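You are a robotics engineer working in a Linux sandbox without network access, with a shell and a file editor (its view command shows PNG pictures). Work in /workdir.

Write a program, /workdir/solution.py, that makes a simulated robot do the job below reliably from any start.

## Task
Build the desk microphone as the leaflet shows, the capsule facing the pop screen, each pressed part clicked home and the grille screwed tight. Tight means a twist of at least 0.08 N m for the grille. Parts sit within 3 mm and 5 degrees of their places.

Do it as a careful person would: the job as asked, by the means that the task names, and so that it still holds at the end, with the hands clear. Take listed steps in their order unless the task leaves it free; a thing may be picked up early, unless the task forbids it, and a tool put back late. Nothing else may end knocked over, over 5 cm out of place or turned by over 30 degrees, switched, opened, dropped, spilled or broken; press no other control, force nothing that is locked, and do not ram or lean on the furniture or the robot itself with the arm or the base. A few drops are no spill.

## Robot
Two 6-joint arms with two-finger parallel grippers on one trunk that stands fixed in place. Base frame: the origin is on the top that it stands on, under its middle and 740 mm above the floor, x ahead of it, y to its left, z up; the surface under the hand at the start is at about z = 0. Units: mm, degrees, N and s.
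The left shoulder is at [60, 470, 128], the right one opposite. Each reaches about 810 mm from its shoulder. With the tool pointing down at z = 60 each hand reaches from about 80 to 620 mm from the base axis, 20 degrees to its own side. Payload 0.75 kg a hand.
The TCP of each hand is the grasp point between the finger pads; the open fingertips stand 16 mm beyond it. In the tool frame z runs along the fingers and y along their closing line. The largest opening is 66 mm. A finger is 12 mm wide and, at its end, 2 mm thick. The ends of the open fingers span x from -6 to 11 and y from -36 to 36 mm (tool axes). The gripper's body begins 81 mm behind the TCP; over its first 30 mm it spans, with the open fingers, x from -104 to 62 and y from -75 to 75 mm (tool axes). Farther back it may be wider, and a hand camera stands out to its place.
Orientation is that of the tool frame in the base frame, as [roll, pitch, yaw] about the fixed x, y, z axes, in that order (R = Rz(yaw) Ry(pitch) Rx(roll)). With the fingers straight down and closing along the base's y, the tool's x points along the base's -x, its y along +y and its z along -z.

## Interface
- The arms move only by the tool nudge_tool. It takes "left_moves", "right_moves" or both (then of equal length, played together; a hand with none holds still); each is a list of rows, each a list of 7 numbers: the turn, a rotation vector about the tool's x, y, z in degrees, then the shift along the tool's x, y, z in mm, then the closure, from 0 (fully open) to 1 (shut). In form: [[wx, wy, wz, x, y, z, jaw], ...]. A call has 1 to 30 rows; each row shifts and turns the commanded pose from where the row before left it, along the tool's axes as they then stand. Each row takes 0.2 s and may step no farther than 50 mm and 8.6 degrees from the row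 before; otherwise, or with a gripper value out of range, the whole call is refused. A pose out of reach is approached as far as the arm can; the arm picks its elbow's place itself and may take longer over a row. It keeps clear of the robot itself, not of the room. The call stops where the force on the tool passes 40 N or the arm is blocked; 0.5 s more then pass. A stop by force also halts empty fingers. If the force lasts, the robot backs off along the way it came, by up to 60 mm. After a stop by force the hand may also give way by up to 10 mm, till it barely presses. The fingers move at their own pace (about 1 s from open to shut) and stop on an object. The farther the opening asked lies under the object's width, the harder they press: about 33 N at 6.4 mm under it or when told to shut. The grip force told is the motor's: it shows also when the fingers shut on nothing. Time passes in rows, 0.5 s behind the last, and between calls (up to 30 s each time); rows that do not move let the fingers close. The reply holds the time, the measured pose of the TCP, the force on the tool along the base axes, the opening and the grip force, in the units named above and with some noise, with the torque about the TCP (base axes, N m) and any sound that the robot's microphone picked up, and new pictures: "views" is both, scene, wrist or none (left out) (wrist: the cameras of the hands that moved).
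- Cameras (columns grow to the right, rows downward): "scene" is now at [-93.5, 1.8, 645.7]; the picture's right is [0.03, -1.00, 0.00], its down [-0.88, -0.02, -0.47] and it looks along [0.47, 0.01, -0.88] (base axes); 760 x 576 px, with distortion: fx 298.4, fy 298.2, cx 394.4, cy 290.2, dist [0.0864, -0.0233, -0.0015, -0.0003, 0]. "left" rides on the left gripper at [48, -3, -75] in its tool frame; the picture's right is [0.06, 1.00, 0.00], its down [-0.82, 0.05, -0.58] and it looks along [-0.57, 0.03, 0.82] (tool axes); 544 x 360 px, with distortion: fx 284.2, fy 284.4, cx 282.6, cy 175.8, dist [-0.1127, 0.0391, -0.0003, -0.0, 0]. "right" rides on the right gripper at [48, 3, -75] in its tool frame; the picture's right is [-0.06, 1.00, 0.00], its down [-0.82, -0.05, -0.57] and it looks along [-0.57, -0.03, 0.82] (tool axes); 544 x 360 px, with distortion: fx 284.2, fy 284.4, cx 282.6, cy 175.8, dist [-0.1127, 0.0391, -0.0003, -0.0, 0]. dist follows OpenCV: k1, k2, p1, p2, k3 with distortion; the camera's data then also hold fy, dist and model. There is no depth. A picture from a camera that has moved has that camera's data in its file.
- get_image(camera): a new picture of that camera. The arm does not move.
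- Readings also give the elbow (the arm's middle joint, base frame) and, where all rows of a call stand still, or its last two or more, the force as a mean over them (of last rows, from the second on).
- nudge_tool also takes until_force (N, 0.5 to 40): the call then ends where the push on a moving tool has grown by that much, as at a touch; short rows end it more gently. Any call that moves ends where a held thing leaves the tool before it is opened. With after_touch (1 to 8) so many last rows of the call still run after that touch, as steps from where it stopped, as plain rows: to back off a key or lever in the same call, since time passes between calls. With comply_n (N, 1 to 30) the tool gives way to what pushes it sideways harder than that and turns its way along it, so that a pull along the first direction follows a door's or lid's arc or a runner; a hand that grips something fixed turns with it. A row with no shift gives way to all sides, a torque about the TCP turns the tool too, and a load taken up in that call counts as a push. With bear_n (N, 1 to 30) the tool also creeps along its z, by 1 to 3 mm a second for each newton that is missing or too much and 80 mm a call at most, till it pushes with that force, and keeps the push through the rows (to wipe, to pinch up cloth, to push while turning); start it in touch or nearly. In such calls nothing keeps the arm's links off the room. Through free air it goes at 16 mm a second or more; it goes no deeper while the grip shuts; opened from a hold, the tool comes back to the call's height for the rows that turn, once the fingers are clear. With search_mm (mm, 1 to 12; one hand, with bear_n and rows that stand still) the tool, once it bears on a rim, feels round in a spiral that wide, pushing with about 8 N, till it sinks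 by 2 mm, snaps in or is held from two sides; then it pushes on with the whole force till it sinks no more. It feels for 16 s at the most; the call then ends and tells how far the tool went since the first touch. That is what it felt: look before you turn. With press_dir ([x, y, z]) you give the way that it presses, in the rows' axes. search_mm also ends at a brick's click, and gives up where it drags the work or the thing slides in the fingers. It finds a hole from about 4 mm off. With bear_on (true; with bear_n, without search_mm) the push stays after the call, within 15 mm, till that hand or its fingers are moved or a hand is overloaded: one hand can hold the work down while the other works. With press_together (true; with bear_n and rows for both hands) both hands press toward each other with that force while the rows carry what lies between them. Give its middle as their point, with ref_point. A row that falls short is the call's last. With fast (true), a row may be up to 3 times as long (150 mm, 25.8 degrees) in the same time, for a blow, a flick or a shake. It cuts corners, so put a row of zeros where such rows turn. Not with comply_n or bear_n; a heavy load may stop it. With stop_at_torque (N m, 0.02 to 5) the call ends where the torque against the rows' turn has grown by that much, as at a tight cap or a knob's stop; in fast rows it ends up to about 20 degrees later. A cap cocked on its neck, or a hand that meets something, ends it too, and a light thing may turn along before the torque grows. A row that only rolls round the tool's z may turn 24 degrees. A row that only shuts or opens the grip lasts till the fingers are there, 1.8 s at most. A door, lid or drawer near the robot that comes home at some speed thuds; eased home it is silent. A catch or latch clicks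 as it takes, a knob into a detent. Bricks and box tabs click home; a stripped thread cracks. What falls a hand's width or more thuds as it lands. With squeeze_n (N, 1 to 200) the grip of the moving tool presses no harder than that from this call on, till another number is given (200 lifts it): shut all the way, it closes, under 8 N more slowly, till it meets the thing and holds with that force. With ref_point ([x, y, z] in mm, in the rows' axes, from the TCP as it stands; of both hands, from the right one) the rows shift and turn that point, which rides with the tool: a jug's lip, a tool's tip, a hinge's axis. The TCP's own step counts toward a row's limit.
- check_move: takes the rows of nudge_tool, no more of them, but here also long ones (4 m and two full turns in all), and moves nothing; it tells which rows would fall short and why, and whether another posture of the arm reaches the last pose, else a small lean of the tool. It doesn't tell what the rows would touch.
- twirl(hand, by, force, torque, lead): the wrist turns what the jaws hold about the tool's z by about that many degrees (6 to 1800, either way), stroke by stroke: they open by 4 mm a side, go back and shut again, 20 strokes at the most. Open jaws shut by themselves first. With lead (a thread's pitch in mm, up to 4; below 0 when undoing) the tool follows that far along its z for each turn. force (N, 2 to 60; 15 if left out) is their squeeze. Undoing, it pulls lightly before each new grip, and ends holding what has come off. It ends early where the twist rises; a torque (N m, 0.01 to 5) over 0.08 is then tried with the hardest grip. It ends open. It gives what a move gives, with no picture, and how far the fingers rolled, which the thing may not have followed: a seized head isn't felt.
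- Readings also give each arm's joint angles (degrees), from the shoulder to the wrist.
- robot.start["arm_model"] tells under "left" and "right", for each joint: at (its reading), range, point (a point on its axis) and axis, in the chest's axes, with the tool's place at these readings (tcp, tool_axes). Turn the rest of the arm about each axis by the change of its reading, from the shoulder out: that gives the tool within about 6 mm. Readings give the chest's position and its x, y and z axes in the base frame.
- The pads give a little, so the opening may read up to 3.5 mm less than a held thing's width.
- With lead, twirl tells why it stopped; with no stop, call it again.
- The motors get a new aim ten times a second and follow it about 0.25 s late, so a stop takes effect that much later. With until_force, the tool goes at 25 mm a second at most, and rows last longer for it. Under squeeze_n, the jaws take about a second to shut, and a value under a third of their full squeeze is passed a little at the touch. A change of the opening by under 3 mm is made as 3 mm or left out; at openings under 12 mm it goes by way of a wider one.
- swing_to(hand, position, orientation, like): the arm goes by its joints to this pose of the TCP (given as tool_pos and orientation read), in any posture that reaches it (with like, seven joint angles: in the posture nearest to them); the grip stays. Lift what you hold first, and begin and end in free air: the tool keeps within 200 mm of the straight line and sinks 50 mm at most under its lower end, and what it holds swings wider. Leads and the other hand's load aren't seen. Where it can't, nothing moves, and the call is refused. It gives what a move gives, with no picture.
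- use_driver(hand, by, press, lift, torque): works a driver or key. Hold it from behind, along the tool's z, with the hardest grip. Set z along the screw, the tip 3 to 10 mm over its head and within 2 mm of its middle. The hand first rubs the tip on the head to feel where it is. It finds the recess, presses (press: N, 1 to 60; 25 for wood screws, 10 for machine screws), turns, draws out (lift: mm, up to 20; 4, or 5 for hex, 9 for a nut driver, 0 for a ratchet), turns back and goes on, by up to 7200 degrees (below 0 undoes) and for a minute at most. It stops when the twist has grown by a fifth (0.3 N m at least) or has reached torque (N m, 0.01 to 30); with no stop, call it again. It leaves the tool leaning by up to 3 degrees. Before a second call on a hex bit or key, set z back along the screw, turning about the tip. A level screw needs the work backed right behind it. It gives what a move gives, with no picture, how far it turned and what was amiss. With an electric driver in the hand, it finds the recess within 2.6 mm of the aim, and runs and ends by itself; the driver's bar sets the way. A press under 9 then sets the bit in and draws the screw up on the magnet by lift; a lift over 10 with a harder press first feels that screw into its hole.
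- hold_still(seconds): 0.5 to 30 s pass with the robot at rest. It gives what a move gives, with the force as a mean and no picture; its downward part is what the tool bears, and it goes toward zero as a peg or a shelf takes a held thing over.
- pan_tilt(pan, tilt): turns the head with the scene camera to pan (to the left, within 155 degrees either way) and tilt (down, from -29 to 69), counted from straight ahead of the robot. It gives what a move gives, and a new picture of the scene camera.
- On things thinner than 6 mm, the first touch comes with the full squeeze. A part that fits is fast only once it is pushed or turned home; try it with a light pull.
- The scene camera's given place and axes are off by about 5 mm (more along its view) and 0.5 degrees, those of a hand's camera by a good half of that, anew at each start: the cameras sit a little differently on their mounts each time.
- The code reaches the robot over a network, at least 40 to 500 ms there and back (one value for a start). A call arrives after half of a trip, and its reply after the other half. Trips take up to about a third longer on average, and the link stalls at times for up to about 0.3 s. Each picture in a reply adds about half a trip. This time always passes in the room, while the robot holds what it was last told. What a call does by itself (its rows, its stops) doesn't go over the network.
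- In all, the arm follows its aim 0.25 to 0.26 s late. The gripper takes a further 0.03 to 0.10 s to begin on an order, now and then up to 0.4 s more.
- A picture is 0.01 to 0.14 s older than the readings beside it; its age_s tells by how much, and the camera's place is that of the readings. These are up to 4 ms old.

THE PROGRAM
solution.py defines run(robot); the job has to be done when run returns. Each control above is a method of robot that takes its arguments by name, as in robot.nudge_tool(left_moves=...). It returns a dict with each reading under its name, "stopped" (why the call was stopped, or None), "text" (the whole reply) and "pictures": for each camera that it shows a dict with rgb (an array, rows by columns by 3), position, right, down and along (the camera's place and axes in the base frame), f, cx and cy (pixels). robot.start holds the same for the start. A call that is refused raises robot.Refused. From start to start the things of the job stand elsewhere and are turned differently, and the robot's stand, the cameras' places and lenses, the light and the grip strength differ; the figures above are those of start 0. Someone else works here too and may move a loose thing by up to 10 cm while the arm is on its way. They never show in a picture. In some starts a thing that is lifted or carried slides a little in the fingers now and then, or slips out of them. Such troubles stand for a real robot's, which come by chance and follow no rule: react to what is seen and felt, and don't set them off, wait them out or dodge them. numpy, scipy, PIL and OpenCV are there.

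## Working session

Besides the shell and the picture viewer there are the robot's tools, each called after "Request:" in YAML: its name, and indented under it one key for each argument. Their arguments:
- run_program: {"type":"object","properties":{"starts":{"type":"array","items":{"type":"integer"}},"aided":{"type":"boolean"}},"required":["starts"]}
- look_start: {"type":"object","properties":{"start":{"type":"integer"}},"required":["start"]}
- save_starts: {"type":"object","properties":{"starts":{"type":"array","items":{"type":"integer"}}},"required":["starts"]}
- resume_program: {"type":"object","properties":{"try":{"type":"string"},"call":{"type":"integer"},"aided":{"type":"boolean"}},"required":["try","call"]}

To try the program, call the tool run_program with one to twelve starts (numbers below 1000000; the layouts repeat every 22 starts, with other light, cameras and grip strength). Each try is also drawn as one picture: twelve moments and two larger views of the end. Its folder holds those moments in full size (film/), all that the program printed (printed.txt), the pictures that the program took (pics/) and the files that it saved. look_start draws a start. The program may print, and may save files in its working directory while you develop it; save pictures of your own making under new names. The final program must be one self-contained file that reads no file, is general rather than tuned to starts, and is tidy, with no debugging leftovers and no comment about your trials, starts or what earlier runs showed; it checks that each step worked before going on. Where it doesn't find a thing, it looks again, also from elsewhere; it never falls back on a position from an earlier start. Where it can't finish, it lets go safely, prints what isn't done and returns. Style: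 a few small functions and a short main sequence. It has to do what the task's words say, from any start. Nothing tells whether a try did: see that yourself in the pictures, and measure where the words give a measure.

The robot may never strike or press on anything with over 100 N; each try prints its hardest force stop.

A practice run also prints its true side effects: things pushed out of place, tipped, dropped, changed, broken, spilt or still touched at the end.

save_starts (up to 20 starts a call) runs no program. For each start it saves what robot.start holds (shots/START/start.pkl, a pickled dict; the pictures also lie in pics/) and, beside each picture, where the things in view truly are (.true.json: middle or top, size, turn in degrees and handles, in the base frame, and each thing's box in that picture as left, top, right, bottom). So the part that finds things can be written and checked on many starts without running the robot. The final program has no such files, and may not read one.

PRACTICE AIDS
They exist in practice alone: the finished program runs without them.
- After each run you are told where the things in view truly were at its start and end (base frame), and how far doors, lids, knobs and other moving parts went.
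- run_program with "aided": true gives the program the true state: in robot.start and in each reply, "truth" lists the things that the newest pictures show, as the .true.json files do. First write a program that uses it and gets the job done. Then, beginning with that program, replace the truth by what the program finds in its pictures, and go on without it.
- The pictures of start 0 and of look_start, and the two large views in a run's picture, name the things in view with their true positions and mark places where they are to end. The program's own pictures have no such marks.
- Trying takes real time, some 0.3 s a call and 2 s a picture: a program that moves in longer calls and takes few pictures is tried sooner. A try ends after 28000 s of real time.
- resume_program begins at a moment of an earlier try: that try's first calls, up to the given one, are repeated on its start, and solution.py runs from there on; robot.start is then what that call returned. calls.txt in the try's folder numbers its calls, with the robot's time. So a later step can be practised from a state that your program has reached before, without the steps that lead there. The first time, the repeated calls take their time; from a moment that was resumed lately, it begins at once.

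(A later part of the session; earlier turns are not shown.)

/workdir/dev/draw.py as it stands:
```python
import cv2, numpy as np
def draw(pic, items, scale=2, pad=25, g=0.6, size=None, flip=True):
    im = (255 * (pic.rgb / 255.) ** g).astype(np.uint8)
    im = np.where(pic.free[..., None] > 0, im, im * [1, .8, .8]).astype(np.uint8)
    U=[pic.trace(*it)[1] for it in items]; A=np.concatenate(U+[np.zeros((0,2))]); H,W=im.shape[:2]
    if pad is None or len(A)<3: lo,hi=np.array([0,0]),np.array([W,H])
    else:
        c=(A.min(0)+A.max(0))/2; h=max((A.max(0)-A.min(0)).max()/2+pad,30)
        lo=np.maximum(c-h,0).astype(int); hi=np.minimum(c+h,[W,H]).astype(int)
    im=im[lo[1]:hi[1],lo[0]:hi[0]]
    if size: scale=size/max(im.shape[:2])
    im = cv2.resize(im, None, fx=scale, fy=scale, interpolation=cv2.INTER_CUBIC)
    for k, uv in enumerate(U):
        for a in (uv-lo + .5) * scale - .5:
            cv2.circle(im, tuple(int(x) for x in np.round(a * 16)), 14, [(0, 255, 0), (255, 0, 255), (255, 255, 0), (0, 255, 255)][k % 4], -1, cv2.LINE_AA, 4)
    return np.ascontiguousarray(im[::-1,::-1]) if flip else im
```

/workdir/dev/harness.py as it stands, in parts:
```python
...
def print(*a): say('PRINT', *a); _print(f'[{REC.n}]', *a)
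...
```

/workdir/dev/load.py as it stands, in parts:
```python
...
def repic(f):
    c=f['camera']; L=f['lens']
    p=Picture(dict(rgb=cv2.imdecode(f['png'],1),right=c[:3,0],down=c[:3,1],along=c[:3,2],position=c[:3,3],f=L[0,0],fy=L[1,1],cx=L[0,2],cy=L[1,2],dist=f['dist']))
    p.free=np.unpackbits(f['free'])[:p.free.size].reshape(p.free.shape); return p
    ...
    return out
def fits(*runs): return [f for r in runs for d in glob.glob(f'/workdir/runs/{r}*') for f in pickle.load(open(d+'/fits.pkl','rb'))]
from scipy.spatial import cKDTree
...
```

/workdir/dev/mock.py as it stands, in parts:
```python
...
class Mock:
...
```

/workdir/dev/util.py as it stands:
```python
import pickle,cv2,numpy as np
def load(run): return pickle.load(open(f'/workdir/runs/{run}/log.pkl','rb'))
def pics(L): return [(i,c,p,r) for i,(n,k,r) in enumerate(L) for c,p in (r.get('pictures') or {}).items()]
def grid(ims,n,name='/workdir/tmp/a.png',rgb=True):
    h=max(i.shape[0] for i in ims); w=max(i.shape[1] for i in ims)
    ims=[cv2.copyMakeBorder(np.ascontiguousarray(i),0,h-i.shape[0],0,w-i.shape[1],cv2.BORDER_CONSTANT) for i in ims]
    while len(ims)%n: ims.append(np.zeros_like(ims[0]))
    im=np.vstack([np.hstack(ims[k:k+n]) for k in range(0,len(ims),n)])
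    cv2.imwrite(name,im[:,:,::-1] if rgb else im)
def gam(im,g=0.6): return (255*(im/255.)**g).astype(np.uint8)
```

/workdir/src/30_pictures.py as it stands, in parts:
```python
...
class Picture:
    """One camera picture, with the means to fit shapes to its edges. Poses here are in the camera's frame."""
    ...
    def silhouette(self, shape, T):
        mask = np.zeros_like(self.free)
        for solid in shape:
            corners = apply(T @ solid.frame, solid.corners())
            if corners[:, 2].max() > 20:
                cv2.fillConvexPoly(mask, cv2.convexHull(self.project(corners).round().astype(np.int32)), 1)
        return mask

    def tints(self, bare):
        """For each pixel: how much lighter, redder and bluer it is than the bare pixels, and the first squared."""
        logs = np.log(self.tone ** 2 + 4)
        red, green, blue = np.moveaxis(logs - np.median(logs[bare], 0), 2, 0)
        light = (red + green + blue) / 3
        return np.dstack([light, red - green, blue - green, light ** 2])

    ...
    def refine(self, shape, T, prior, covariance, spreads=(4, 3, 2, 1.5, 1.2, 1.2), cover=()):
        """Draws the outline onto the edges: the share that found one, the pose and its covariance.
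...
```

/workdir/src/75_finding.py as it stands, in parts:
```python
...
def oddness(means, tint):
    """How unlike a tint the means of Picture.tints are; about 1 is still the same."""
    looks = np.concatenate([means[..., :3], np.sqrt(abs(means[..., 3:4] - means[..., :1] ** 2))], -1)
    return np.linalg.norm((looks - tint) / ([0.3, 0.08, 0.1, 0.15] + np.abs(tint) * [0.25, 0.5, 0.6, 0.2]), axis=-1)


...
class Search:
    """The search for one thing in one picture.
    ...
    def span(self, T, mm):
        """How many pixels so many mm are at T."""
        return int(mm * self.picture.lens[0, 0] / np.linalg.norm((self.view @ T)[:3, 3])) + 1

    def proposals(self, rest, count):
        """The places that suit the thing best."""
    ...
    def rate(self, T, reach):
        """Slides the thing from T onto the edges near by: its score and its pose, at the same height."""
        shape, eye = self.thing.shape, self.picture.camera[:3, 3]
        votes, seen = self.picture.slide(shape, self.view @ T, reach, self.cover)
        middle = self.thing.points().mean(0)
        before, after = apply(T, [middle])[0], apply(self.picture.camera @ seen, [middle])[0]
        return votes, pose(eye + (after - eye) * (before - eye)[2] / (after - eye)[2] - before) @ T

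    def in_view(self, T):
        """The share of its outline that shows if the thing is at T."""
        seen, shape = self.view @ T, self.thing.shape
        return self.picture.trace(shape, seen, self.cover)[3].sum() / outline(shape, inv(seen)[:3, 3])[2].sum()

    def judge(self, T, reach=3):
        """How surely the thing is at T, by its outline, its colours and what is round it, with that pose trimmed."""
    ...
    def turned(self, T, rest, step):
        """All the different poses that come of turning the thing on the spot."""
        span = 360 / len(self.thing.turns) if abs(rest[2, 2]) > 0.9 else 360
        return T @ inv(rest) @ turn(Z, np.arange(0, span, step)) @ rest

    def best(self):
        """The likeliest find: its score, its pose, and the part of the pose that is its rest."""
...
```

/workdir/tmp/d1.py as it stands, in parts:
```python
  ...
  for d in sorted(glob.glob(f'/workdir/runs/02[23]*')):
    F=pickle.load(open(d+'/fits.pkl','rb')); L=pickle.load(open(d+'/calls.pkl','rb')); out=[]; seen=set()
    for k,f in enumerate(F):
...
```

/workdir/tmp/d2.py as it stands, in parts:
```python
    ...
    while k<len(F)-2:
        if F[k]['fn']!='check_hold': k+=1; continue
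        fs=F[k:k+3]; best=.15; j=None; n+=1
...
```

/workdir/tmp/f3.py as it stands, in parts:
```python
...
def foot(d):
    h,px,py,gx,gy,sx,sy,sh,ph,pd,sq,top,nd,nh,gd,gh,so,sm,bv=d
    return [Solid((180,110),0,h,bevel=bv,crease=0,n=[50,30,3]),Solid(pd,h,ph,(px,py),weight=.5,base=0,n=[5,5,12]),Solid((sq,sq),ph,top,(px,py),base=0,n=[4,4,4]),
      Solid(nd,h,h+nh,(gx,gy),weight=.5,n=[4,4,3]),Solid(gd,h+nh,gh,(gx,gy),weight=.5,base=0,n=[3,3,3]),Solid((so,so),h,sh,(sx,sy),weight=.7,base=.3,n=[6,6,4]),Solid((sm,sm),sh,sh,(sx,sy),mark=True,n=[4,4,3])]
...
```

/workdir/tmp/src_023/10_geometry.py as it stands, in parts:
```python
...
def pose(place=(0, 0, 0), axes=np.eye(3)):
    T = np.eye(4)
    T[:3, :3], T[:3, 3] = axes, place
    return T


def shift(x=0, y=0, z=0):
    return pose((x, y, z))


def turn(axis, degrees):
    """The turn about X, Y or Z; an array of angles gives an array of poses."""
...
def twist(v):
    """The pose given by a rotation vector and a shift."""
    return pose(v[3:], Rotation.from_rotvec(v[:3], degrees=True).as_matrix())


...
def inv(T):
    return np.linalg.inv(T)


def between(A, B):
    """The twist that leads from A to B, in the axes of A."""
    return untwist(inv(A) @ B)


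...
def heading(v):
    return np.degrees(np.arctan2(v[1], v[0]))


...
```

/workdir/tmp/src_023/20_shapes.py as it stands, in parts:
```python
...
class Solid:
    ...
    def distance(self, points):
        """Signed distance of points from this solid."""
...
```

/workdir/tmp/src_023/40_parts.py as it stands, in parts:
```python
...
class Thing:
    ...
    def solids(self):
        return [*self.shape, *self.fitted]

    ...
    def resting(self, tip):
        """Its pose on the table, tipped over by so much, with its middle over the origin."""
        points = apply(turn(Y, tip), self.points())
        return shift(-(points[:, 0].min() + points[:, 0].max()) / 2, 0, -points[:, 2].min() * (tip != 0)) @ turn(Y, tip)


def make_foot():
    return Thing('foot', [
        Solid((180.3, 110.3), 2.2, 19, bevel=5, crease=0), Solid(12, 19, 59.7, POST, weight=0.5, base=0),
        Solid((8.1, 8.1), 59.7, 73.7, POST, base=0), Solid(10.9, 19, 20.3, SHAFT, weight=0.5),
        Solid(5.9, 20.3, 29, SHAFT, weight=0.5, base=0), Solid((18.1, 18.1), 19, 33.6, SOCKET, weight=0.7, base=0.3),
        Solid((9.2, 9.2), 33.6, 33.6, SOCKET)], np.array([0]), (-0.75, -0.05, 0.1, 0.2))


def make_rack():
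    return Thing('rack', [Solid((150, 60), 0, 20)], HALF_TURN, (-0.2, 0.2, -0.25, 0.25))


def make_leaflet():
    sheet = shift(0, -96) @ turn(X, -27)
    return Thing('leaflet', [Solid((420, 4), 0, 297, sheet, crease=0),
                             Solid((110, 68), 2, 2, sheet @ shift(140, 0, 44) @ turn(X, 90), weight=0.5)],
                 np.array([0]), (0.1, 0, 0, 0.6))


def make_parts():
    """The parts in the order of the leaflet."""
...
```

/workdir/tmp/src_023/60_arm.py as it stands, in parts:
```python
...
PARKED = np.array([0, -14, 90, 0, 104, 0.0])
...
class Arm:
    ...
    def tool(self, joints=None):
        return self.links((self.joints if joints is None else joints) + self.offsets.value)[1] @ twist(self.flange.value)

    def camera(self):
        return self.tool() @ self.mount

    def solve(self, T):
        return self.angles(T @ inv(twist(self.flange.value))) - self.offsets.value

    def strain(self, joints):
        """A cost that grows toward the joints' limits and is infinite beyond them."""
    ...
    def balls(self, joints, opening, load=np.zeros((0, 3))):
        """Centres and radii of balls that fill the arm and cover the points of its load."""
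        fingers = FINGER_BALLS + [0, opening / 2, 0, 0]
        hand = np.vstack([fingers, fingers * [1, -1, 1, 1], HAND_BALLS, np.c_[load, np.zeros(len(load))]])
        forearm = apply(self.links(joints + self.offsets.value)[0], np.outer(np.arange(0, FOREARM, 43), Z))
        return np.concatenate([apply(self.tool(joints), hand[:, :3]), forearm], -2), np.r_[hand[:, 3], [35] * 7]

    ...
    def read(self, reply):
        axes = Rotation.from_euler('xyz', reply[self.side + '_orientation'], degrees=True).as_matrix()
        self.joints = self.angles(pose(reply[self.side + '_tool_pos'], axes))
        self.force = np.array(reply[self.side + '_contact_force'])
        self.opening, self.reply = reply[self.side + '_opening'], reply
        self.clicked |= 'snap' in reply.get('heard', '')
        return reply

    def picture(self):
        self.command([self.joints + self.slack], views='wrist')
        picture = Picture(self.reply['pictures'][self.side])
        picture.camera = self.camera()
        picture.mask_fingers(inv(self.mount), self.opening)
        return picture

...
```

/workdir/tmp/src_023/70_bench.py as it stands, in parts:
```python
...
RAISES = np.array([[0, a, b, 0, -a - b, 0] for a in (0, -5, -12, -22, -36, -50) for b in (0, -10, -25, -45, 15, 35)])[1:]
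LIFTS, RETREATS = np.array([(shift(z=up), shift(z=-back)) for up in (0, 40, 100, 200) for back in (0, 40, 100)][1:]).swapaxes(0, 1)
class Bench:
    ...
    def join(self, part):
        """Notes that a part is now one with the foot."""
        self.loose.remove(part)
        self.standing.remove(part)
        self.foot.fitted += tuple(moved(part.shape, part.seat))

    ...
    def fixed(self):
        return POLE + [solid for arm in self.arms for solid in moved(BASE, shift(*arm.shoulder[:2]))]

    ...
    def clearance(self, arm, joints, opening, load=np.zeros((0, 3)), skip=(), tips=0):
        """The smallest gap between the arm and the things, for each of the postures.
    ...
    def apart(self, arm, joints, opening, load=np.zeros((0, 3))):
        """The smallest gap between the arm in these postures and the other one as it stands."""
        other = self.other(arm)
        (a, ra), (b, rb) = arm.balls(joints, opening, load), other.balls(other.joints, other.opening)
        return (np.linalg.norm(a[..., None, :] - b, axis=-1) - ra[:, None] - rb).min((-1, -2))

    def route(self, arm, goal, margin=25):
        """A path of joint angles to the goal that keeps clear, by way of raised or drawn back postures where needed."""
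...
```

View /workdir/tmp/a.png

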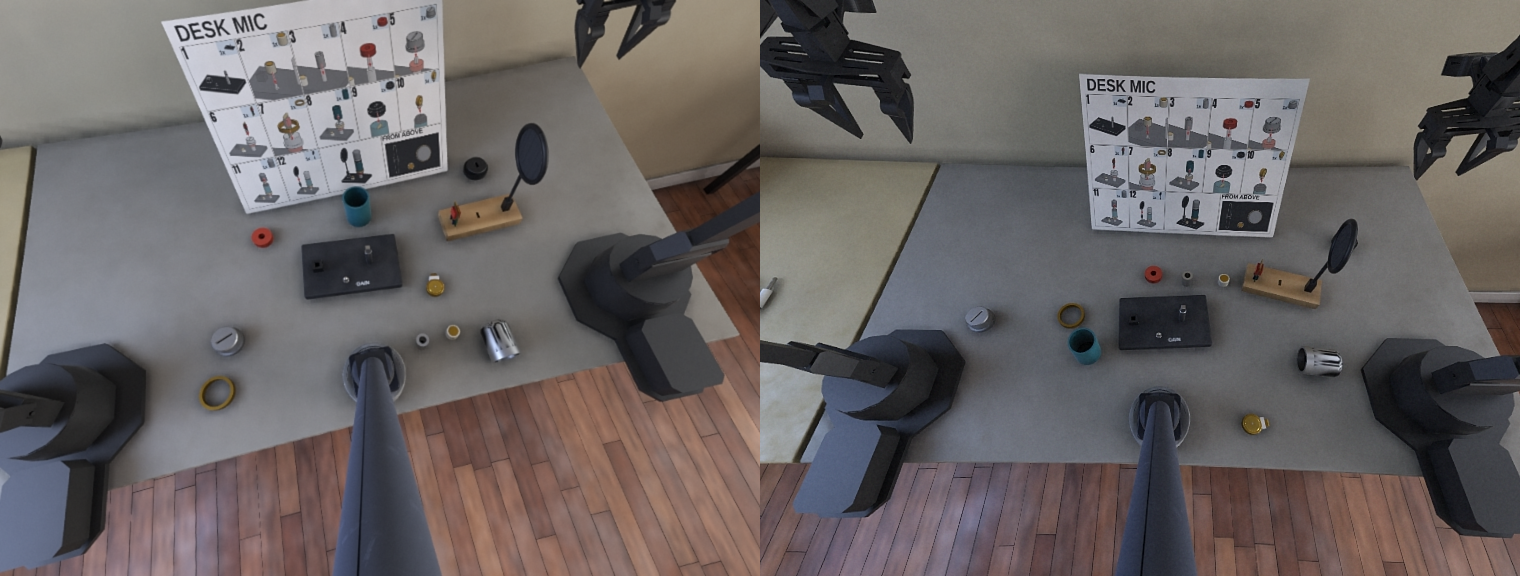

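```bash
cd /workdir; ls runs/023_start28/pics | head -14; cat runs/023_start28/pics/$(ls runs/023_start28/pics | grep scene.json | sed -n 2p); cat dev/mock.py | head -50
```

```text
000_left.json
000_left.png
000_right.json
000_right.png
000_scene.json
000_scene.png
004_scene.json
004_scene.png
005_scene.json
005_scene.png
006_scene.json
006_scene.png
007_scene.json
007_scene.png
{"position": [-102.8, 0.0, 638.9], "right": [-0.0001, -1.0, 0.0], "down": [-0.932, 0.0001, -0.3624], "along": [0.3624, 0.0, -0.932], "f": 353.9, "cx": 394.4, "cy": 290.2, "fy": 353.7, "dist": [0.0864, -0.0233, -0.0015, -0.0003, 0], "model": "radial", "age_s": 0.034}import sys,os,pickle,glob,json,numpy as np
from scipy.spatial.transform import Rotation as R
class Mock:
    class Refused(Exception): pass
    def __init__(s,n):
        s.start=pickle.load(open(f'/workdir/shots/{n}/start.pkl','rb'))
        s.start['truth']=json.load(open(glob.glob(f'/workdir/shots/{n}/pics/*scene.true.json')[0]))['things']
        s.r=dict(s.start); s.r['stopped']=None; s.r['text']=''
    def nudge_tool(s,left_moves=None,right_moves=None,**k):
        for side,rows in (('left',left_moves),('right',right_moves)):
            if not rows: continue
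            assert len(rows)<=30
            p=np.array(s.r[side+'_tool_pos'],float); A=R.from_euler('xyz',s.r[side+'_orientation'],degrees=True)
            for r in rows:
                assert np.linalg.norm(r[:3])<=8.6 and np.linalg.norm(r[3:6])<=50,r
                p=p+A.apply(r[3:6]); A=A*R.from_rotvec(r[:3],degrees=True)
            s.r[side+'_tool_pos']=list(p); s.r[side+'_orientation']=list(A.as_euler('xyz',degrees=True)); s.r[side+'_opening']=66*(1-r[6]); s.r['time']+=.2*len(rows)+.7
        return dict(s.r)
    def check_move(s,**k): return {'text':'every row is in reach'}
    def twirl(s,**k): return dict(s.r)
    def pan_tilt(s,**k): return dict(s.r)
    def get_image(s,camera): return dict(s.r)
if __name__=='__main__':
    os.makedirs('/workdir/tmp/mock',exist_ok=True); os.chdir('/workdir/tmp/mock')
    g={}; exec(compile(open('/workdir/solution.py').read(),'/workdir/solution.py','exec'),g); g['run'](Mock(int(sys.argv[1])))
```

```bash
cd /workdir; cat >> dev/load.py <<'E'
def filepic(path):
    d=json.load(open(path+'.json')); d['rgb']=cv2.imread(path+'.png')[...,::-1].copy(); return Picture(d)
class _Up(pickle.Unpickler):
    def persistent_load(s,n): return None if n=='REC' else globals()[n]
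def ck(run,k):
    b=_Up(open(glob.glob(f'/workdir/runs/{run}')[0]+f'/ck{k}.pkl','rb')).load()
    for old,new in zip([b[0].foot,b[0].leaflet,b[0].rack,*b[0].parts],[make_foot(),make_leaflet(),make_rack(),*make_parts()]):
        for key,v in new.__dict__.items():
            if key not in ('spot','rest','home','fitted','laid','astray','not_at','score'): setattr(old,key,v)
    return b
E
cat > tmp/v2.py <<'E'
exec(open('/workdir/dev/load.py').read())
b=ck('023_start28',0)[0]; ims=[]
T=shift(-199,-99)@turn(Z,87)
for n in ('004','007','008'):
    p=filepic(f'runs/023_start28/pics/{n}_scene'); s=Search(b,p,b.leaflet); sc,F,_=s.best(); j=s.judge(T,9)
    print(n,p.camera[:3,3],sc,F[:3,3],heading(F[:,0]),'true',j[0],s.rate(T,9)[0],s.in_view(T),[x.round() for x in s.proposals(np.eye(4),6)])
    ims.append(draw(p,[(b.leaflet.shape,inv(p.camera)@j[1],s.cover),(b.leaflet.shape,inv(p.camera)@F,s.cover)],scale=.75,pad=None,flip=False,g=1))
grid(ims,3)
E
python3 tmp/v2.py
```

```text
004 [-102.8    0.   638.9] 0.09822260802830127 [-155.03 -333.75    0.  ] 18.666666666666664 true 0.26651710205330037 0.7125300402081879 0.48641304347826086 [array([-150., -273.,    0.]), array([ 225., -366.,    0.]), array([ -81., -456.,    0.]), array([-306.,   15.,    0.]), array([-105.,  438.,    0.]), array([ 231., -168.,    0.])]
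007 [-120.   -47.7  642.9] 0.19150025755410346 [-205.25  -91.75    0.  ] 88.0 true 0.2023344930256853 0.4898072012227858 0.5733695652173914 [array([-213., -255.,    0.]), array([ -75., -438.,    0.]), array([-153.,  -69.,    0.]), array([ 204., -510.,    0.]), array([-360., -384.,    0.]), array([ 228., -315.,    0.])]
008 [-213.9   31.   642.8] 0.30795323209861364 [-250.62 -114.06    0.  ] -90.66666666666664 true 0.2868612001069814 0.6744624192152566 0.6684782608695652 [array([-213.,    9.,    0.]), array([-309., -162.,    0.]), array([-324.,  171.,    0.]), array([-351.,  471.,    0.]), array([-153.,  441.,    0.]), array([ -75., -249.,    0.])]
```

View /workdir/tmp/a.png

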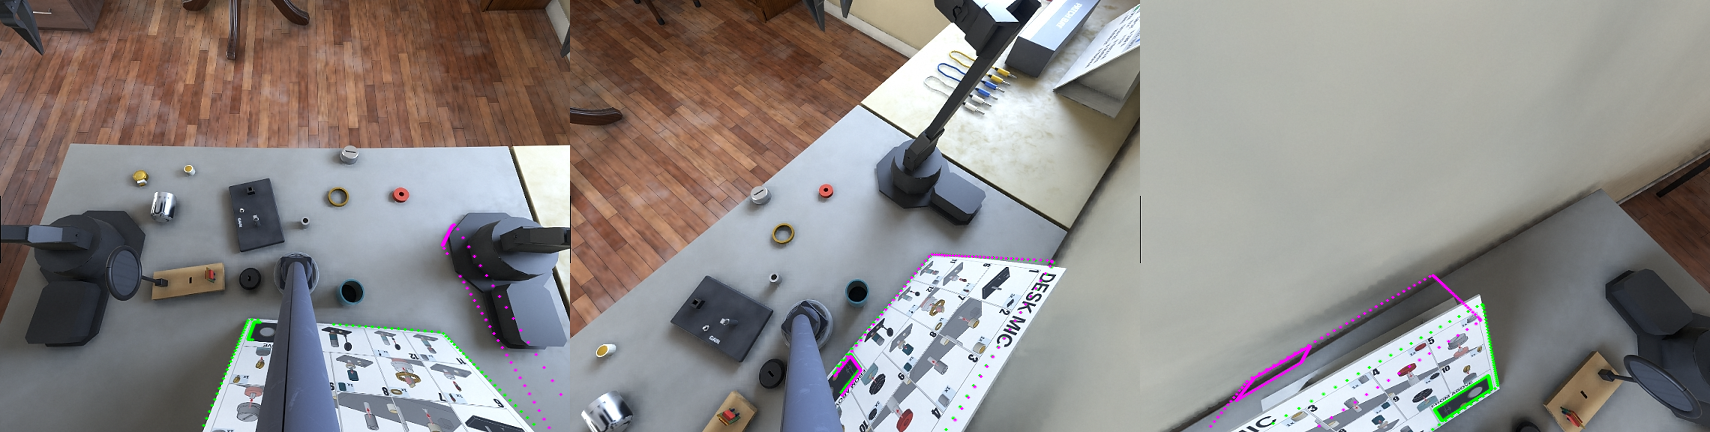

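```bash
cd /workdir; cat > tmp/i0.py <<'E'
exec(open('/workdir/dev/load.py').read())
import re
S=[]
for d in sorted(glob.glob('runs/02[23]_*')+glob.glob('runs/016_*')+glob.glob('runs/015_*')):
    run=os.path.basename(d); F=fits(run) if False else pickle.load(open(d+'/fits.pkl','rb'))
    L=pickle.load(open(d+'/calls.pkl','rb')) if os.path.exists(d+'/calls.pkl') else []
    for k in range(11):
        if not os.path.exists(d+f'/ck{k}.pkl'): continue
        try: b,_,n,t=ck(run,k)
        except Exception as e: print(run,k,repr(e)[:60]); break
        part=b.parts[k]
        nxt=next((f['n'] for f in F if f['n']>n and f['name']==part.name and f['fn']=='check_hold'),1e9)
        fs=[f for f in F if n<f['n']<nxt and f['name']==part.name and f['fn']=='look']
        if not fs or part not in b.standing: continue
        true=fs[-1]['camera']@fs[-1]['out'][1] if nxt<1e9 else None
        S.append(dict(run=run,k=k,fs=fs,true=true))
print(len(S),[(s['run'][-7:],len(s['fs']),s['true'] is not None) for s in S if s['k']==9])
pickle.dump(S,open('tmp/insp.pkl','wb'))
E
python3 tmp/i0.py
```

```text
015_start0 0 ValueError('not enough values to unpack (expected 4, got 3)'
015_start1 0 ValueError('not enough values to unpack (expected 4, got 3)'
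015_start2 0 ValueError('not enough values to unpack (expected 4, got 3)'
015_start9 0 ValueError('not enough values to unpack (expected 4, got 3)'
016_start0 0 ValueError('not enough values to unpack (expected 4, got 3)'
016_start12 0 ValueError('not enough values to unpack (expected 4, got 3)'
016_start19 0 ValueError('not enough values to unpack (expected 4, got 3)'
016_start2 0 ValueError('not enough values to unpack (expected 4, got 3)'
016_start3 0 ValueError('not enough values to unpack (expected 4, got 3)'
016_start9 0 ValueError('not enough values to unpack (expected 4, got 3)'
100 [('_start0', 2, True), ('start10', 2, True), ('start23', 2, True), ('start24', 2, True), ('start25', 2, True), ('start27', 6, True), ('start28', 3, False), ('start33', 2, True)]
```

```bash
cd /workdir; cat > tmp/i1.py <<'E'
exec(open('/workdir/dev/load.py').read())
S=pickle.load(open('tmp/insp.pkl','rb')); ims=[]
def comps(s,T):
    th=s.thing; inside=s.picture.silhouette(th.shape,s.view@T)
    rim=(cv2.dilate(inside,np.ones((15,15)))-cv2.dilate(inside,np.ones((7,7))))*s.open
    wide=(cv2.dilate(inside,np.ones((31,31)))-cv2.dilate(inside,np.ones((7,7))))*s.open
    b2=cv2.erode(s.bare,np.ones((7,7)))
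    odd=oddness(np.average(s.tints[inside>0],0,s.open[inside>0]+.02),th.tint)
    return f'v {s.rate(T,2)[0]:.2f} odd {odd:.1f} alone {(rim*s.bare).sum()/rim.sum():.2f} {(rim*b2).sum()/rim.sum():.2f} {(wide*b2).sum()/wide.sum():.2f} in {s.bare[inside>0].mean():.2f} {b2[inside>0].mean():.2f}'
for smp in S:
    if not (smp['k']==9 or smp['k']==3 and '35' in smp['run']): continue
    b=ck(smp['run'],smp['k'])[0]; part=b.parts[smp['k']]
    for f in smp['fs'][:-1:2][:3 if '27' in smp['run'] else 1]:
        p=repic(f); s=Search(b,p,part); rest=part.resting(part.tips[0]); T0=part.pose()
        A = np.column_stack([between(rest, twist(v) @ rest) for v in np.eye(6)]); cov=A*np.square([.3,.3,5,3,3,.5])@A.T
        out=[]
        for T in s.turned(T0,rest,15):
            v,T=s.rate(T,s.span(T,45)); q,F,_=p.refine(part.shape,s.view@T,s.view@T,cov,cover=s.cover); out.append((q,p.camera@F))
        out.sort(key=lambda o:-o[0]); keep=[]
        for q,T in out:
            if all(np.linalg.norm(between(T,K))>15 for _,K in keep): keep.append((q,T))
        print(smp['run'],part.name,'search %.2f'%s.best()[0], 'true q %.2f '%p.refine(part.shape,s.view@smp['true'],s.view@smp['true'],cov,cover=s.cover)[0]+comps(s,p.camera@p.refine(part.shape,s.view@smp['true'],s.view@smp['true'],cov,cover=s.cover)[1]) if smp['true'] is not None else '')
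        for q,T in keep[:3]: print('    q %.2f'%q,'off',None if smp['true'] is None else np.linalg.norm(between(T,smp['true'])).round(),comps(s,T))
        im=draw(p,[(part.shape,s.view@keep[0][1],s.cover)],size=300,pad=25,flip=False); ims.append(im)
        p.rgb=np.dstack([255*s.bare]*3).astype(np.uint8); ims.append(draw(p,[(part.shape,s.view@keep[0][1],s.cover)],size=300,pad=25,flip=False,g=1))
grid(ims,6)
E
python3 tmp/i1.py
```

```text
022_start0 grille search 0.40 true q 0.41 v 0.44 odd 0.5 alone 0.93 0.82 0.90 in 0.51 0.24
    q 0.40 off 1.0 v 0.45 odd 0.5 alone 0.93 0.82 0.90 in 0.51 0.24
    q 0.39 off 101.0 v 0.44 odd 0.5 alone 0.89 0.78 0.83 in 0.51 0.28
    q 0.26 off 188.0 v 0.26 odd 0.5 alone 0.92 0.77 0.88 in 0.52 0.26
022_start10 grille search 0.52 true q 0.54 v 0.58 odd 0.8 alone 0.95 0.81 0.92 in 0.38 0.14
    q 0.55 off 1.0 v 0.58 odd 0.8 alone 0.95 0.82 0.93 in 0.38 0.14
    q 0.29 off 187.0 v 0.50 odd 0.8 alone 0.96 0.76 0.91 in 0.43 0.22
    q 0.23 off 130.0 v 0.33 odd 0.8 alone 0.81 0.64 0.74 in 0.66 0.48
023_start23 grille search 0.43 true q 0.59 v 0.59 odd 1.1 alone 0.86 0.74 0.83 in 0.34 0.11
    q 0.27 off 7.0 v 0.43 odd 1.1 alone 0.83 0.70 0.81 in 0.35 0.13
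    q 0.27 off 183.0 v 0.43 odd 1.2 alone 0.88 0.66 0.82 in 0.34 0.14
    q 0.21 off 178.0 v 0.32 odd 1.0 alone 0.87 0.70 0.80 in 0.41 0.20
023_start24 grille search 0.30 true q 0.43 v 0.44 odd 0.5 alone 0.93 0.83 0.89 in 0.50 0.25
    q 0.39 off 1.0 v 0.42 odd 0.5 alone 0.92 0.83 0.89 in 0.50 0.25
    q 0.28 off 100.0 v 0.40 odd 0.7 alone 0.74 0.61 0.69 in 0.58 0.39
    q 0.23 off 186.0 v 0.21 odd 0.5 alone 0.82 0.70 0.78 in 0.61 0.38
023_start25 grille search 0.34 true q 0.37 v 0.44 odd 0.7 alone 0.83 0.62 0.80 in 0.41 0.18
    q 0.32 off 9.0 v 0.39 odd 0.8 alone 0.82 0.62 0.80 in 0.42 0.20
    q 0.26 off 189.0 v 0.32 odd 0.8 alone 0.82 0.69 0.82 in 0.40 0.18
    q 0.21 off 141.0 v 0.22 odd 0.6 alone 0.87 0.71 0.81 in 0.52 0.36
023_start27 grille search 0.25 true q 0.34 v 0.30 odd 0.8 alone 0.92 0.82 0.89 in 0.45 0.19
    q 0.33 off 1.0 v 0.29 odd 0.8 alone 0.93 0.83 0.90 in 0.45 0.19
    q 0.27 off 93.0 v 0.24 odd 0.9 alone 0.74 0.53 0.64 in 0.61 0.46
    q 0.23 off 16.0 v 0.21 odd 0.8 alone 0.90 0.78 0.87 in 0.46 0.20
023_start27 grille search 0.24 true q 0.31 v 0.31 odd 0.8 alone 0.92 0.80 0.89 in 0.45 0.20
    q 0.31 off 1.0 v 0.30 odd 0.8 alone 0.92 0.80 0.88 in 0.45 0.19
    q 0.26 off 94.0 v 0.23 odd 0.9 alone 0.75 0.52 0.63 in 0.61 0.47
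    q 0.23 off 187.0 v 0.21 odd 0.7 alone 0.91 0.76 0.86 in 0.45 0.20
023_start27 grille search 0.25 true q 0.36 v 0.32 odd 0.8 alone 0.93 0.81 0.90 in 0.45 0.20
    q 0.35 off 0.0 v 0.32 odd 0.8 alone 0.93 0.81 0.89 in 0.45 0.19
    q 0.25 off 15.0 v 0.24 odd 0.8 alone 0.92 0.79 0.89 in 0.46 0.20
    q 0.20 off 81.0 v 0.23 odd 0.9 alone 0.71 0.51 0.61 in 0.62 0.47
023_start28 grille search 0.28 
    q 0.33 off None v 0.31 odd 1.2 alone 0.70 0.51 0.55 in 0.56 0.42
    q 0.27 off None v 0.42 odd 0.9 alone 0.59 0.38 0.52 in 0.41 0.24
    q 0.24 off None v 0.33 odd 1.0 alone 0.81 0.60 0.75 in 0.35 0.13
023_start33 grille search 0.33 true q 0.38 v 0.41 odd 0.9 alone 0.69 0.59 0.67 in 0.36 0.11
    q 0.37 off 0.0 v 0.42 odd 0.9 alone 0.69 0.59 0.67 in 0.36 0.11
    q 0.26 off 85.0 v 0.35 odd 1.4 alone 0.56 0.36 0.41 in 0.32 0.17
    q 0.22 off 176.0 v 0.27 odd 0.6 alone 0.71 0.62 0.69 in 0.43 0.16
023_start35 bottom cup search 0.33 
    q 0.68 off None v 0.67 odd 0.8 alone 0.96 0.69 0.89 in 0.56 0.21
    q 0.56 off None v 0.63 odd 0.8 alone 0.97 0.70 0.90 in 0.56 0.21
    q 0.52 off None v 0.55 odd 0.8 alone 0.97 0.69 0.90 in 0.56 0.22
```

View /workdir/tmp/a.png

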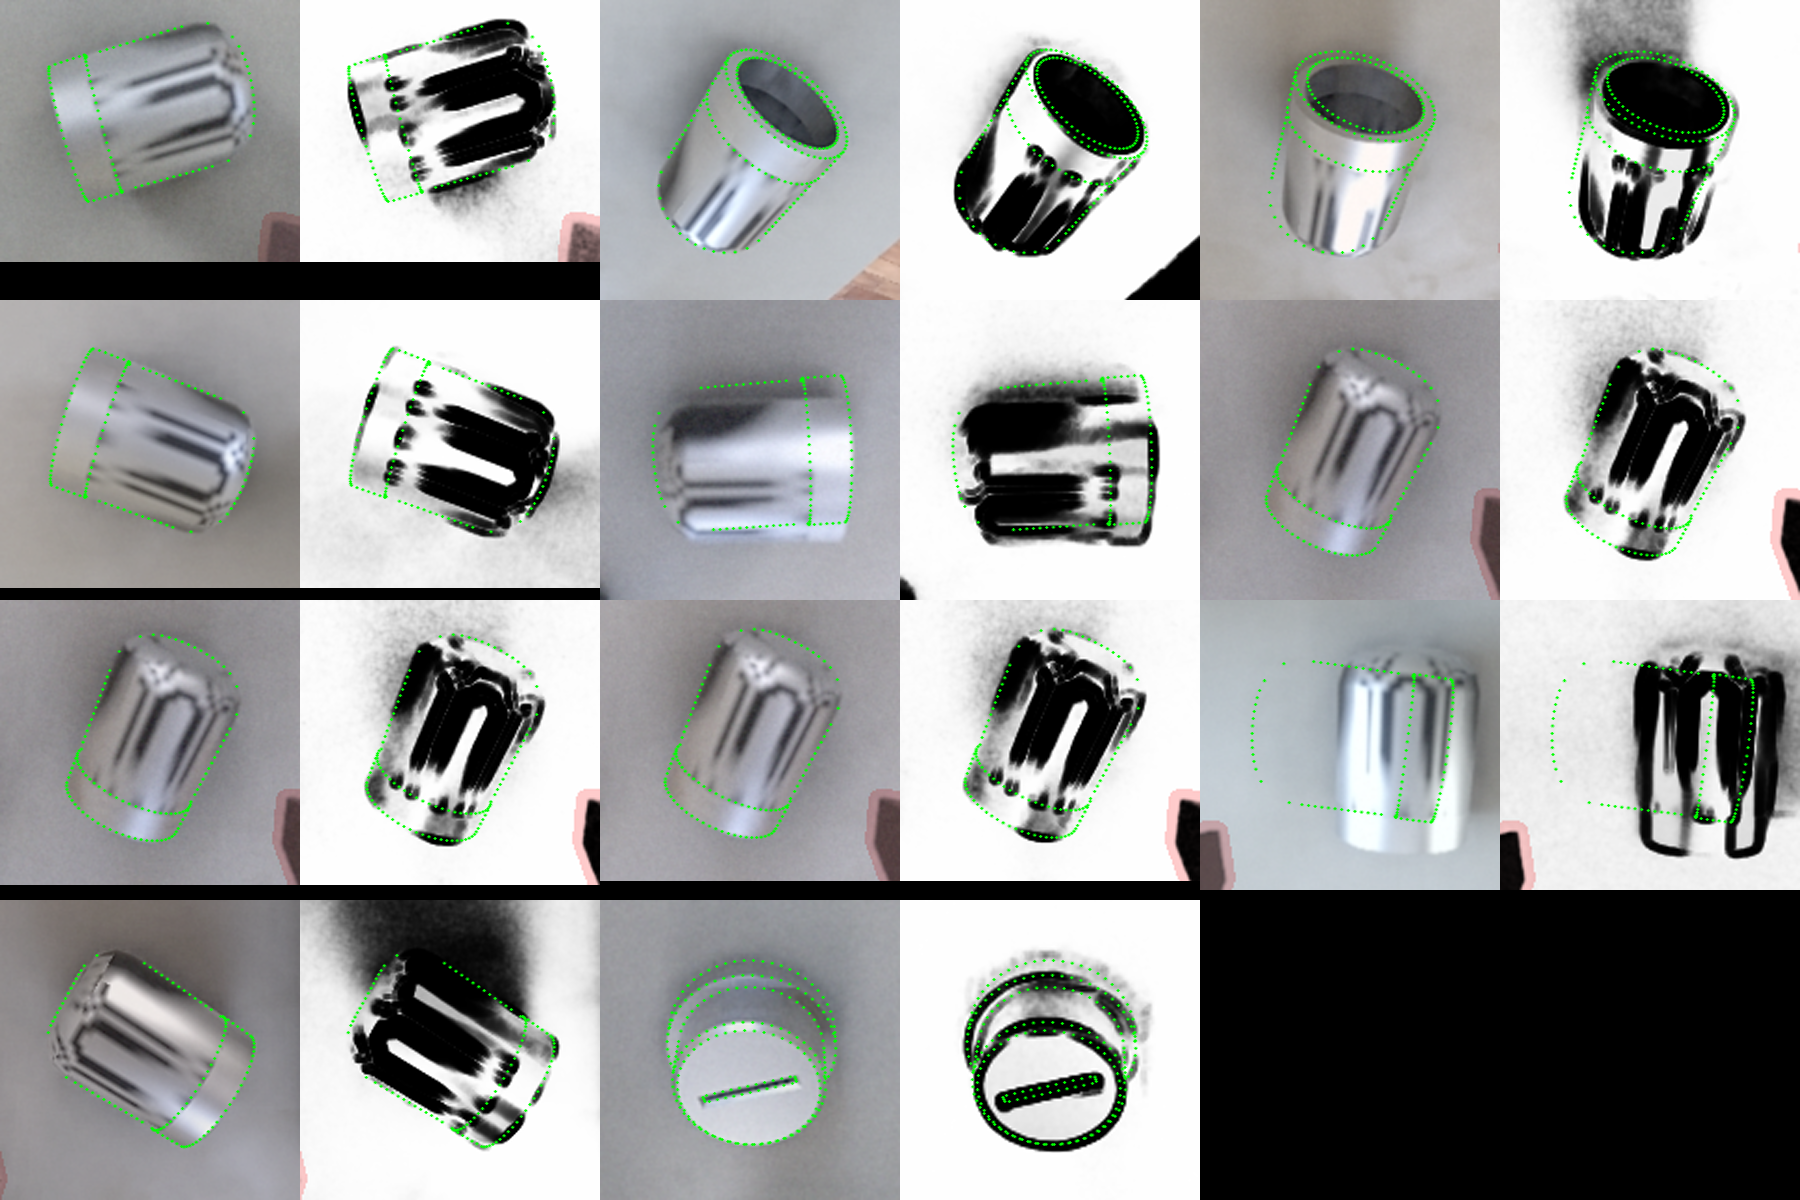

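```bash
cd /workdir; ls -t tmp/*.py | head -20; grep -l "shot(" tmp/*.py dev/*.py
```

```text
tmp/i1.py
tmp/i0.py
tmp/v2.py
tmp/v1.py
tmp/d2.py
tmp/d1.py
tmp/harness_old.py
tmp/c10.py
tmp/c9.py
tmp/c8.py
tmp/c3.py
tmp/c7.py
tmp/c6.py
tmp/c5.py
tmp/c4.py
tmp/c2.py
tmp/c1.py
tmp/s2.py
tmp/j9.py
tmp/j7.py
tmp/c2.py
tmp/c3.py
tmp/c4.py
tmp/c5.py
tmp/c6.py
tmp/c7.py
dev/load.py
```

```bash
cd /workdir; cat tmp/c3.py; echo ----; cat tmp/c7.py; echo ---; cat tmp/d1.py
```

```text
exec(open('/workdir/dev/load.py').read())
import time
def masked(b,s):
    p=Picture(s['pictures']['scene']); V=inv(p.camera)
    for a in b.arms:
        c,r=a.balls(a.joints,66); el=a.links(a.joints)[0][:3,3]
        c=np.vstack([c,np.linspace(a.shoulder,el,8)]); r=np.r_[r,[45]*8]
        for x,rr in zip(apply(V,c),r):
            if x[2]>30: cv2.circle(p.free,tuple(int(v) for v in p.project(x[None])[0]),int((rr+18)*p.lens[0,0]/x[2]),0,-1)
    return p
def place(b,th,T,rest):
    S=T@inv(rest); b.put(th,rest,[*S[:2,3],heading(S[:3,0]),S[2,3]],[1,1,1])
R={}; ims=[]
for n in eval(sys.argv[1]):
    s,tr=shot(n); b=Bench(Mock(n)); p=masked(b,s); out=[]; t0=time.process_time(); items=[]
    res={}; todo=[b.foot,b.leaflet,b.rack,*sorted(b.parts,key=lambda t:(np.abs(t.tint[:3]).sum()<.4,-t.bulk()))]
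    for limit in (.5,.4,.3,.2):
        for th in list(todo):
            se=Search(b,p,th); sc,T,rest=se.best(); res[th]=se,sc,T,rest
            if sc>limit or (sc>.3 and th not in b.parts): place(b,th,T,rest); items.append((th,sc)); todo.remove(th)
    for th,(se,sc,T,rest) in res.items():
        t=tr.get(TRUE.get(th.name,th.name))
        if not t:
            continue
        S=T@inv(rest) if T is not None else np.eye(4)
        err=np.linalg.norm(S[:2,3]-t['centre'][:2]); per=360 if th.name in ('grille','capsule') else 360/len(th.turns)
        dy=(heading(S[:3,0])-t['yaw']+per/2)%per-per/2 if per>20 else 0
        ok=err<(32 if th.name in('grille','leaflet') else 22) and (abs(dy)<16 or th.name in('bottom cup','capsule deck','grille'))
        R.setdefault(th.name,[]).append((ok,sc,err,abs(dy)))
        if not ok or sc<.3:
            Tt=shift(*t['centre'][:2])@turn(Z,t['yaw'])@usual(th)
            out.append(f'{th.name} sc {sc:.2f}'+('' if ok else f' err {err:.0f} dyaw {dy:.0f} true {se.judge(Tt,8)[0]:.2f}')+f' view {se.in_view(Tt):.1f}')
    print(n,f'{time.process_time()-t0:.1f}s',out,flush=True)
    if len(sys.argv)>2:
        im=draw(p,[(th.shape,inv(p.camera)@th.pose()) for th,_ in items],scale=1,pad=None,flip=False,g=.8)
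        for th,sc in items: cv2.putText(im,f'{th.name.split()[-1]} {sc:.2f}',tuple(p.project(apply(inv(p.camera)@th.pose(),[[0,0,0]]))[0].astype(int)+[8,18]),0,.38,(255,255,0))
        im=np.where(se.open[...,None]>0,im,im*[.7,.7,1]).astype(np.uint8); ims.append(im[60:500])
if ims: grid(ims,2)
for k,v in R.items():
    v=np.array(v); g=v[v[:,0]>0]
    if len(g) and not ims: print(k.ljust(14),len(g),'/',len(v),'score',np.percentile(g[:,1],[0,10,50]),'err',np.percentile(g[:,2],[50,100]),'yaw',np.percentile(g[:,3],[50,100]))
----
src=open('/workdir/tmp/c3.py').read(); exec(src[:src.index('R={}')])
ims=[]
for n in (0,9):
    s,tr=shot(n); b=Bench(Mock(n)); p=masked(b,s)
    for th in [b.foot,b.leaflet,b.rack,b.parts[10]]:
        sc,T,rest=Search(b,p,th).best(); place(b,th,T,rest)
    se=Search(b,p,b.parts[9]); im=p.rgb.copy()
    for k,x in enumerate(se.proposals(b.parts[9].resting(90),6)): cv2.putText(im,str(k),tuple(se.pixels(x[None]+25*Z)[0].astype(int)),0,.5,(0,255,0))
    ims+=[i[80:460,100:640] for i in (im,np.dstack([np.uint8(se.busy*255)]*3),np.uint8(np.dstack([se.bare,se.bare*se.open,se.bare*se.open])*255))]
grid(ims,3)
---
exec(open('/workdir/dev/load.py').read())
for name,(h,l) in (('capsule deck',(23,15)),('bottom cup',(25.4,27))):
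  for d in sorted(glob.glob(f'/workdir/runs/02[23]*')):
    F=pickle.load(open(d+'/fits.pkl','rb')); L=pickle.load(open(d+'/calls.pkl','rb')); out=[]; seen=set()
    for k,f in enumerate(F):
        T={t['name']:t for t in L[f['n']-1][2].get('truth') or []}
        if f['name']!=name or name not in T or f['n'] in seen or len(out)>11: continue
        seen.add(f['n']); S=f['out'][1]; p=repic(f); dl=p.slot_turn(S@shift(z=h),l)
        W=f['camera']@S@turn(Z,dl)
        out.append(f"{f['fn'][0].upper()}{(heading(W[:3,0])-T[name]['yaw']+90)%180-90:.1f}"+'?'*isinstance(dl,int))
    if out: print(d[-7:],' '.join(out))
```

```bash
cd /workdir; cat > tmp/p1.py <<'E'
exec(open('/workdir/dev/load.py').read())
b=ck('023_start24',10)[0]; L=pickle.load(open('runs/023_start24/calls.pkl','rb'))
print([ (n,r['text'][:80]) for n,k,r in L[-3:]])
part=b.parts[10]; b.join(part); r=L[-1][2]
for a in b.arms: a.read(r); a.robot=Mock(0)
a=b.arms[1]; print(a.joints,a.tool(),b.foot.pose()[:3,3],heading(b.foot.pose()[:,0]))
print('gap',b.clearance(a,a.joints[None],66), b.apart(a,a.joints[None],66), 'other',b.arms[0].joints)
vias=np.vstack([*(a.joints+RAISES),*a.solve(LIFTS@a.tool()@RETREATS)])
print(np.isfinite(a.strain(vias)).astype(int)); print(b.clearance(a,vias,66).round())
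print(np.array([b.clearance(a,np.linspace(a.joints,v,20),66).min() for v in vias]).round())
c,rad=a.balls(a.joints,66)
for s in b.solids()+b.fixed():
    d=s.distance(c)-rad
    if d.min()<12: print(s.half,d.min().round(1),d.argmin())
try: print(len(b.route(a,PARKED)))
except Trouble as t: print(t)
E
python3 tmp/p1.py; grep "plan" runs/023_start24/dev.txt | tail -1
```

```text
[('nudge_tool', 'time: 1046.7\nleft_tool_pos: [333.6, 474.7, 306.0]\nleft_orientation: [-178.1, 0.2'), ('nudge_tool', 'time: 1049.0\nleft_tool_pos: [333.6, 474.7, 306.0]\nleft_orientation: [-178.1, 0.2'), ('nudge_tool', 'time: 1049.8\nleft_tool_pos: [333.6, 474.7, 306.0]\nleft_orientation: [-178.1, 0.2')]
[ 91.21  54.74  33.82 -38.06 113.85 -63.23] [[  0.58  -0.56   0.59 158.53]
 [ -0.4   -0.83  -0.39  31.87]
 [  0.71  -0.01  -0.71 117.7 ]
 [  0.     0.     0.     1.  ]] [217.66 -43.09   0.  ] -64.20459216368404
gap [25.77] [331.96] other [ -2.38 -14.61  90.65   1.96 103.83  -2.11]
[0 0 0 1 1 1 0 0 0 1 1 0 0 0 0 1 1 0 0 0 0 1 1 0 0 0 0 0 1 0 0 0 0 0 0 0 0 0 0 0 0 0 0 0 0 0]
[ 17.   5.  61.  15. -76.  12.   2.  51.  58.  24. -29.  -3.  47.  67.  67.   4. -15.  64.  67.  75. 109.  24.  -8.  89. 106. 141. 208.  69.  41. 166. 196. 227. 227. 130.  94.  24.   8.   3.  18.
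  14.  10.  17.  25.  52.  50.  25.]
[ 16.   1.   1.  15. -76.  12.   2.   0.  -1.  24. -29.  -5.  -2.  -2.   0.   4. -15.  -5.  -5.  -2.  -1.  -8. -10.  -5.  -5.  -1.   2.  -6. -11.  -5.  -4.  -0.  -4.  -7.  -7.  24.   8.   3.  13.
  14.  -3.   5.  13.  -4.   1.   6.]
the right arm finds no clear way
[559 976]   plan 6.4 right w7 tip None tilt 45 45 [  5.   7. 127.  25.  84.  25.] [ 89.  50.  50. -36. 104. -58.] to [185.  16.  80.]
```

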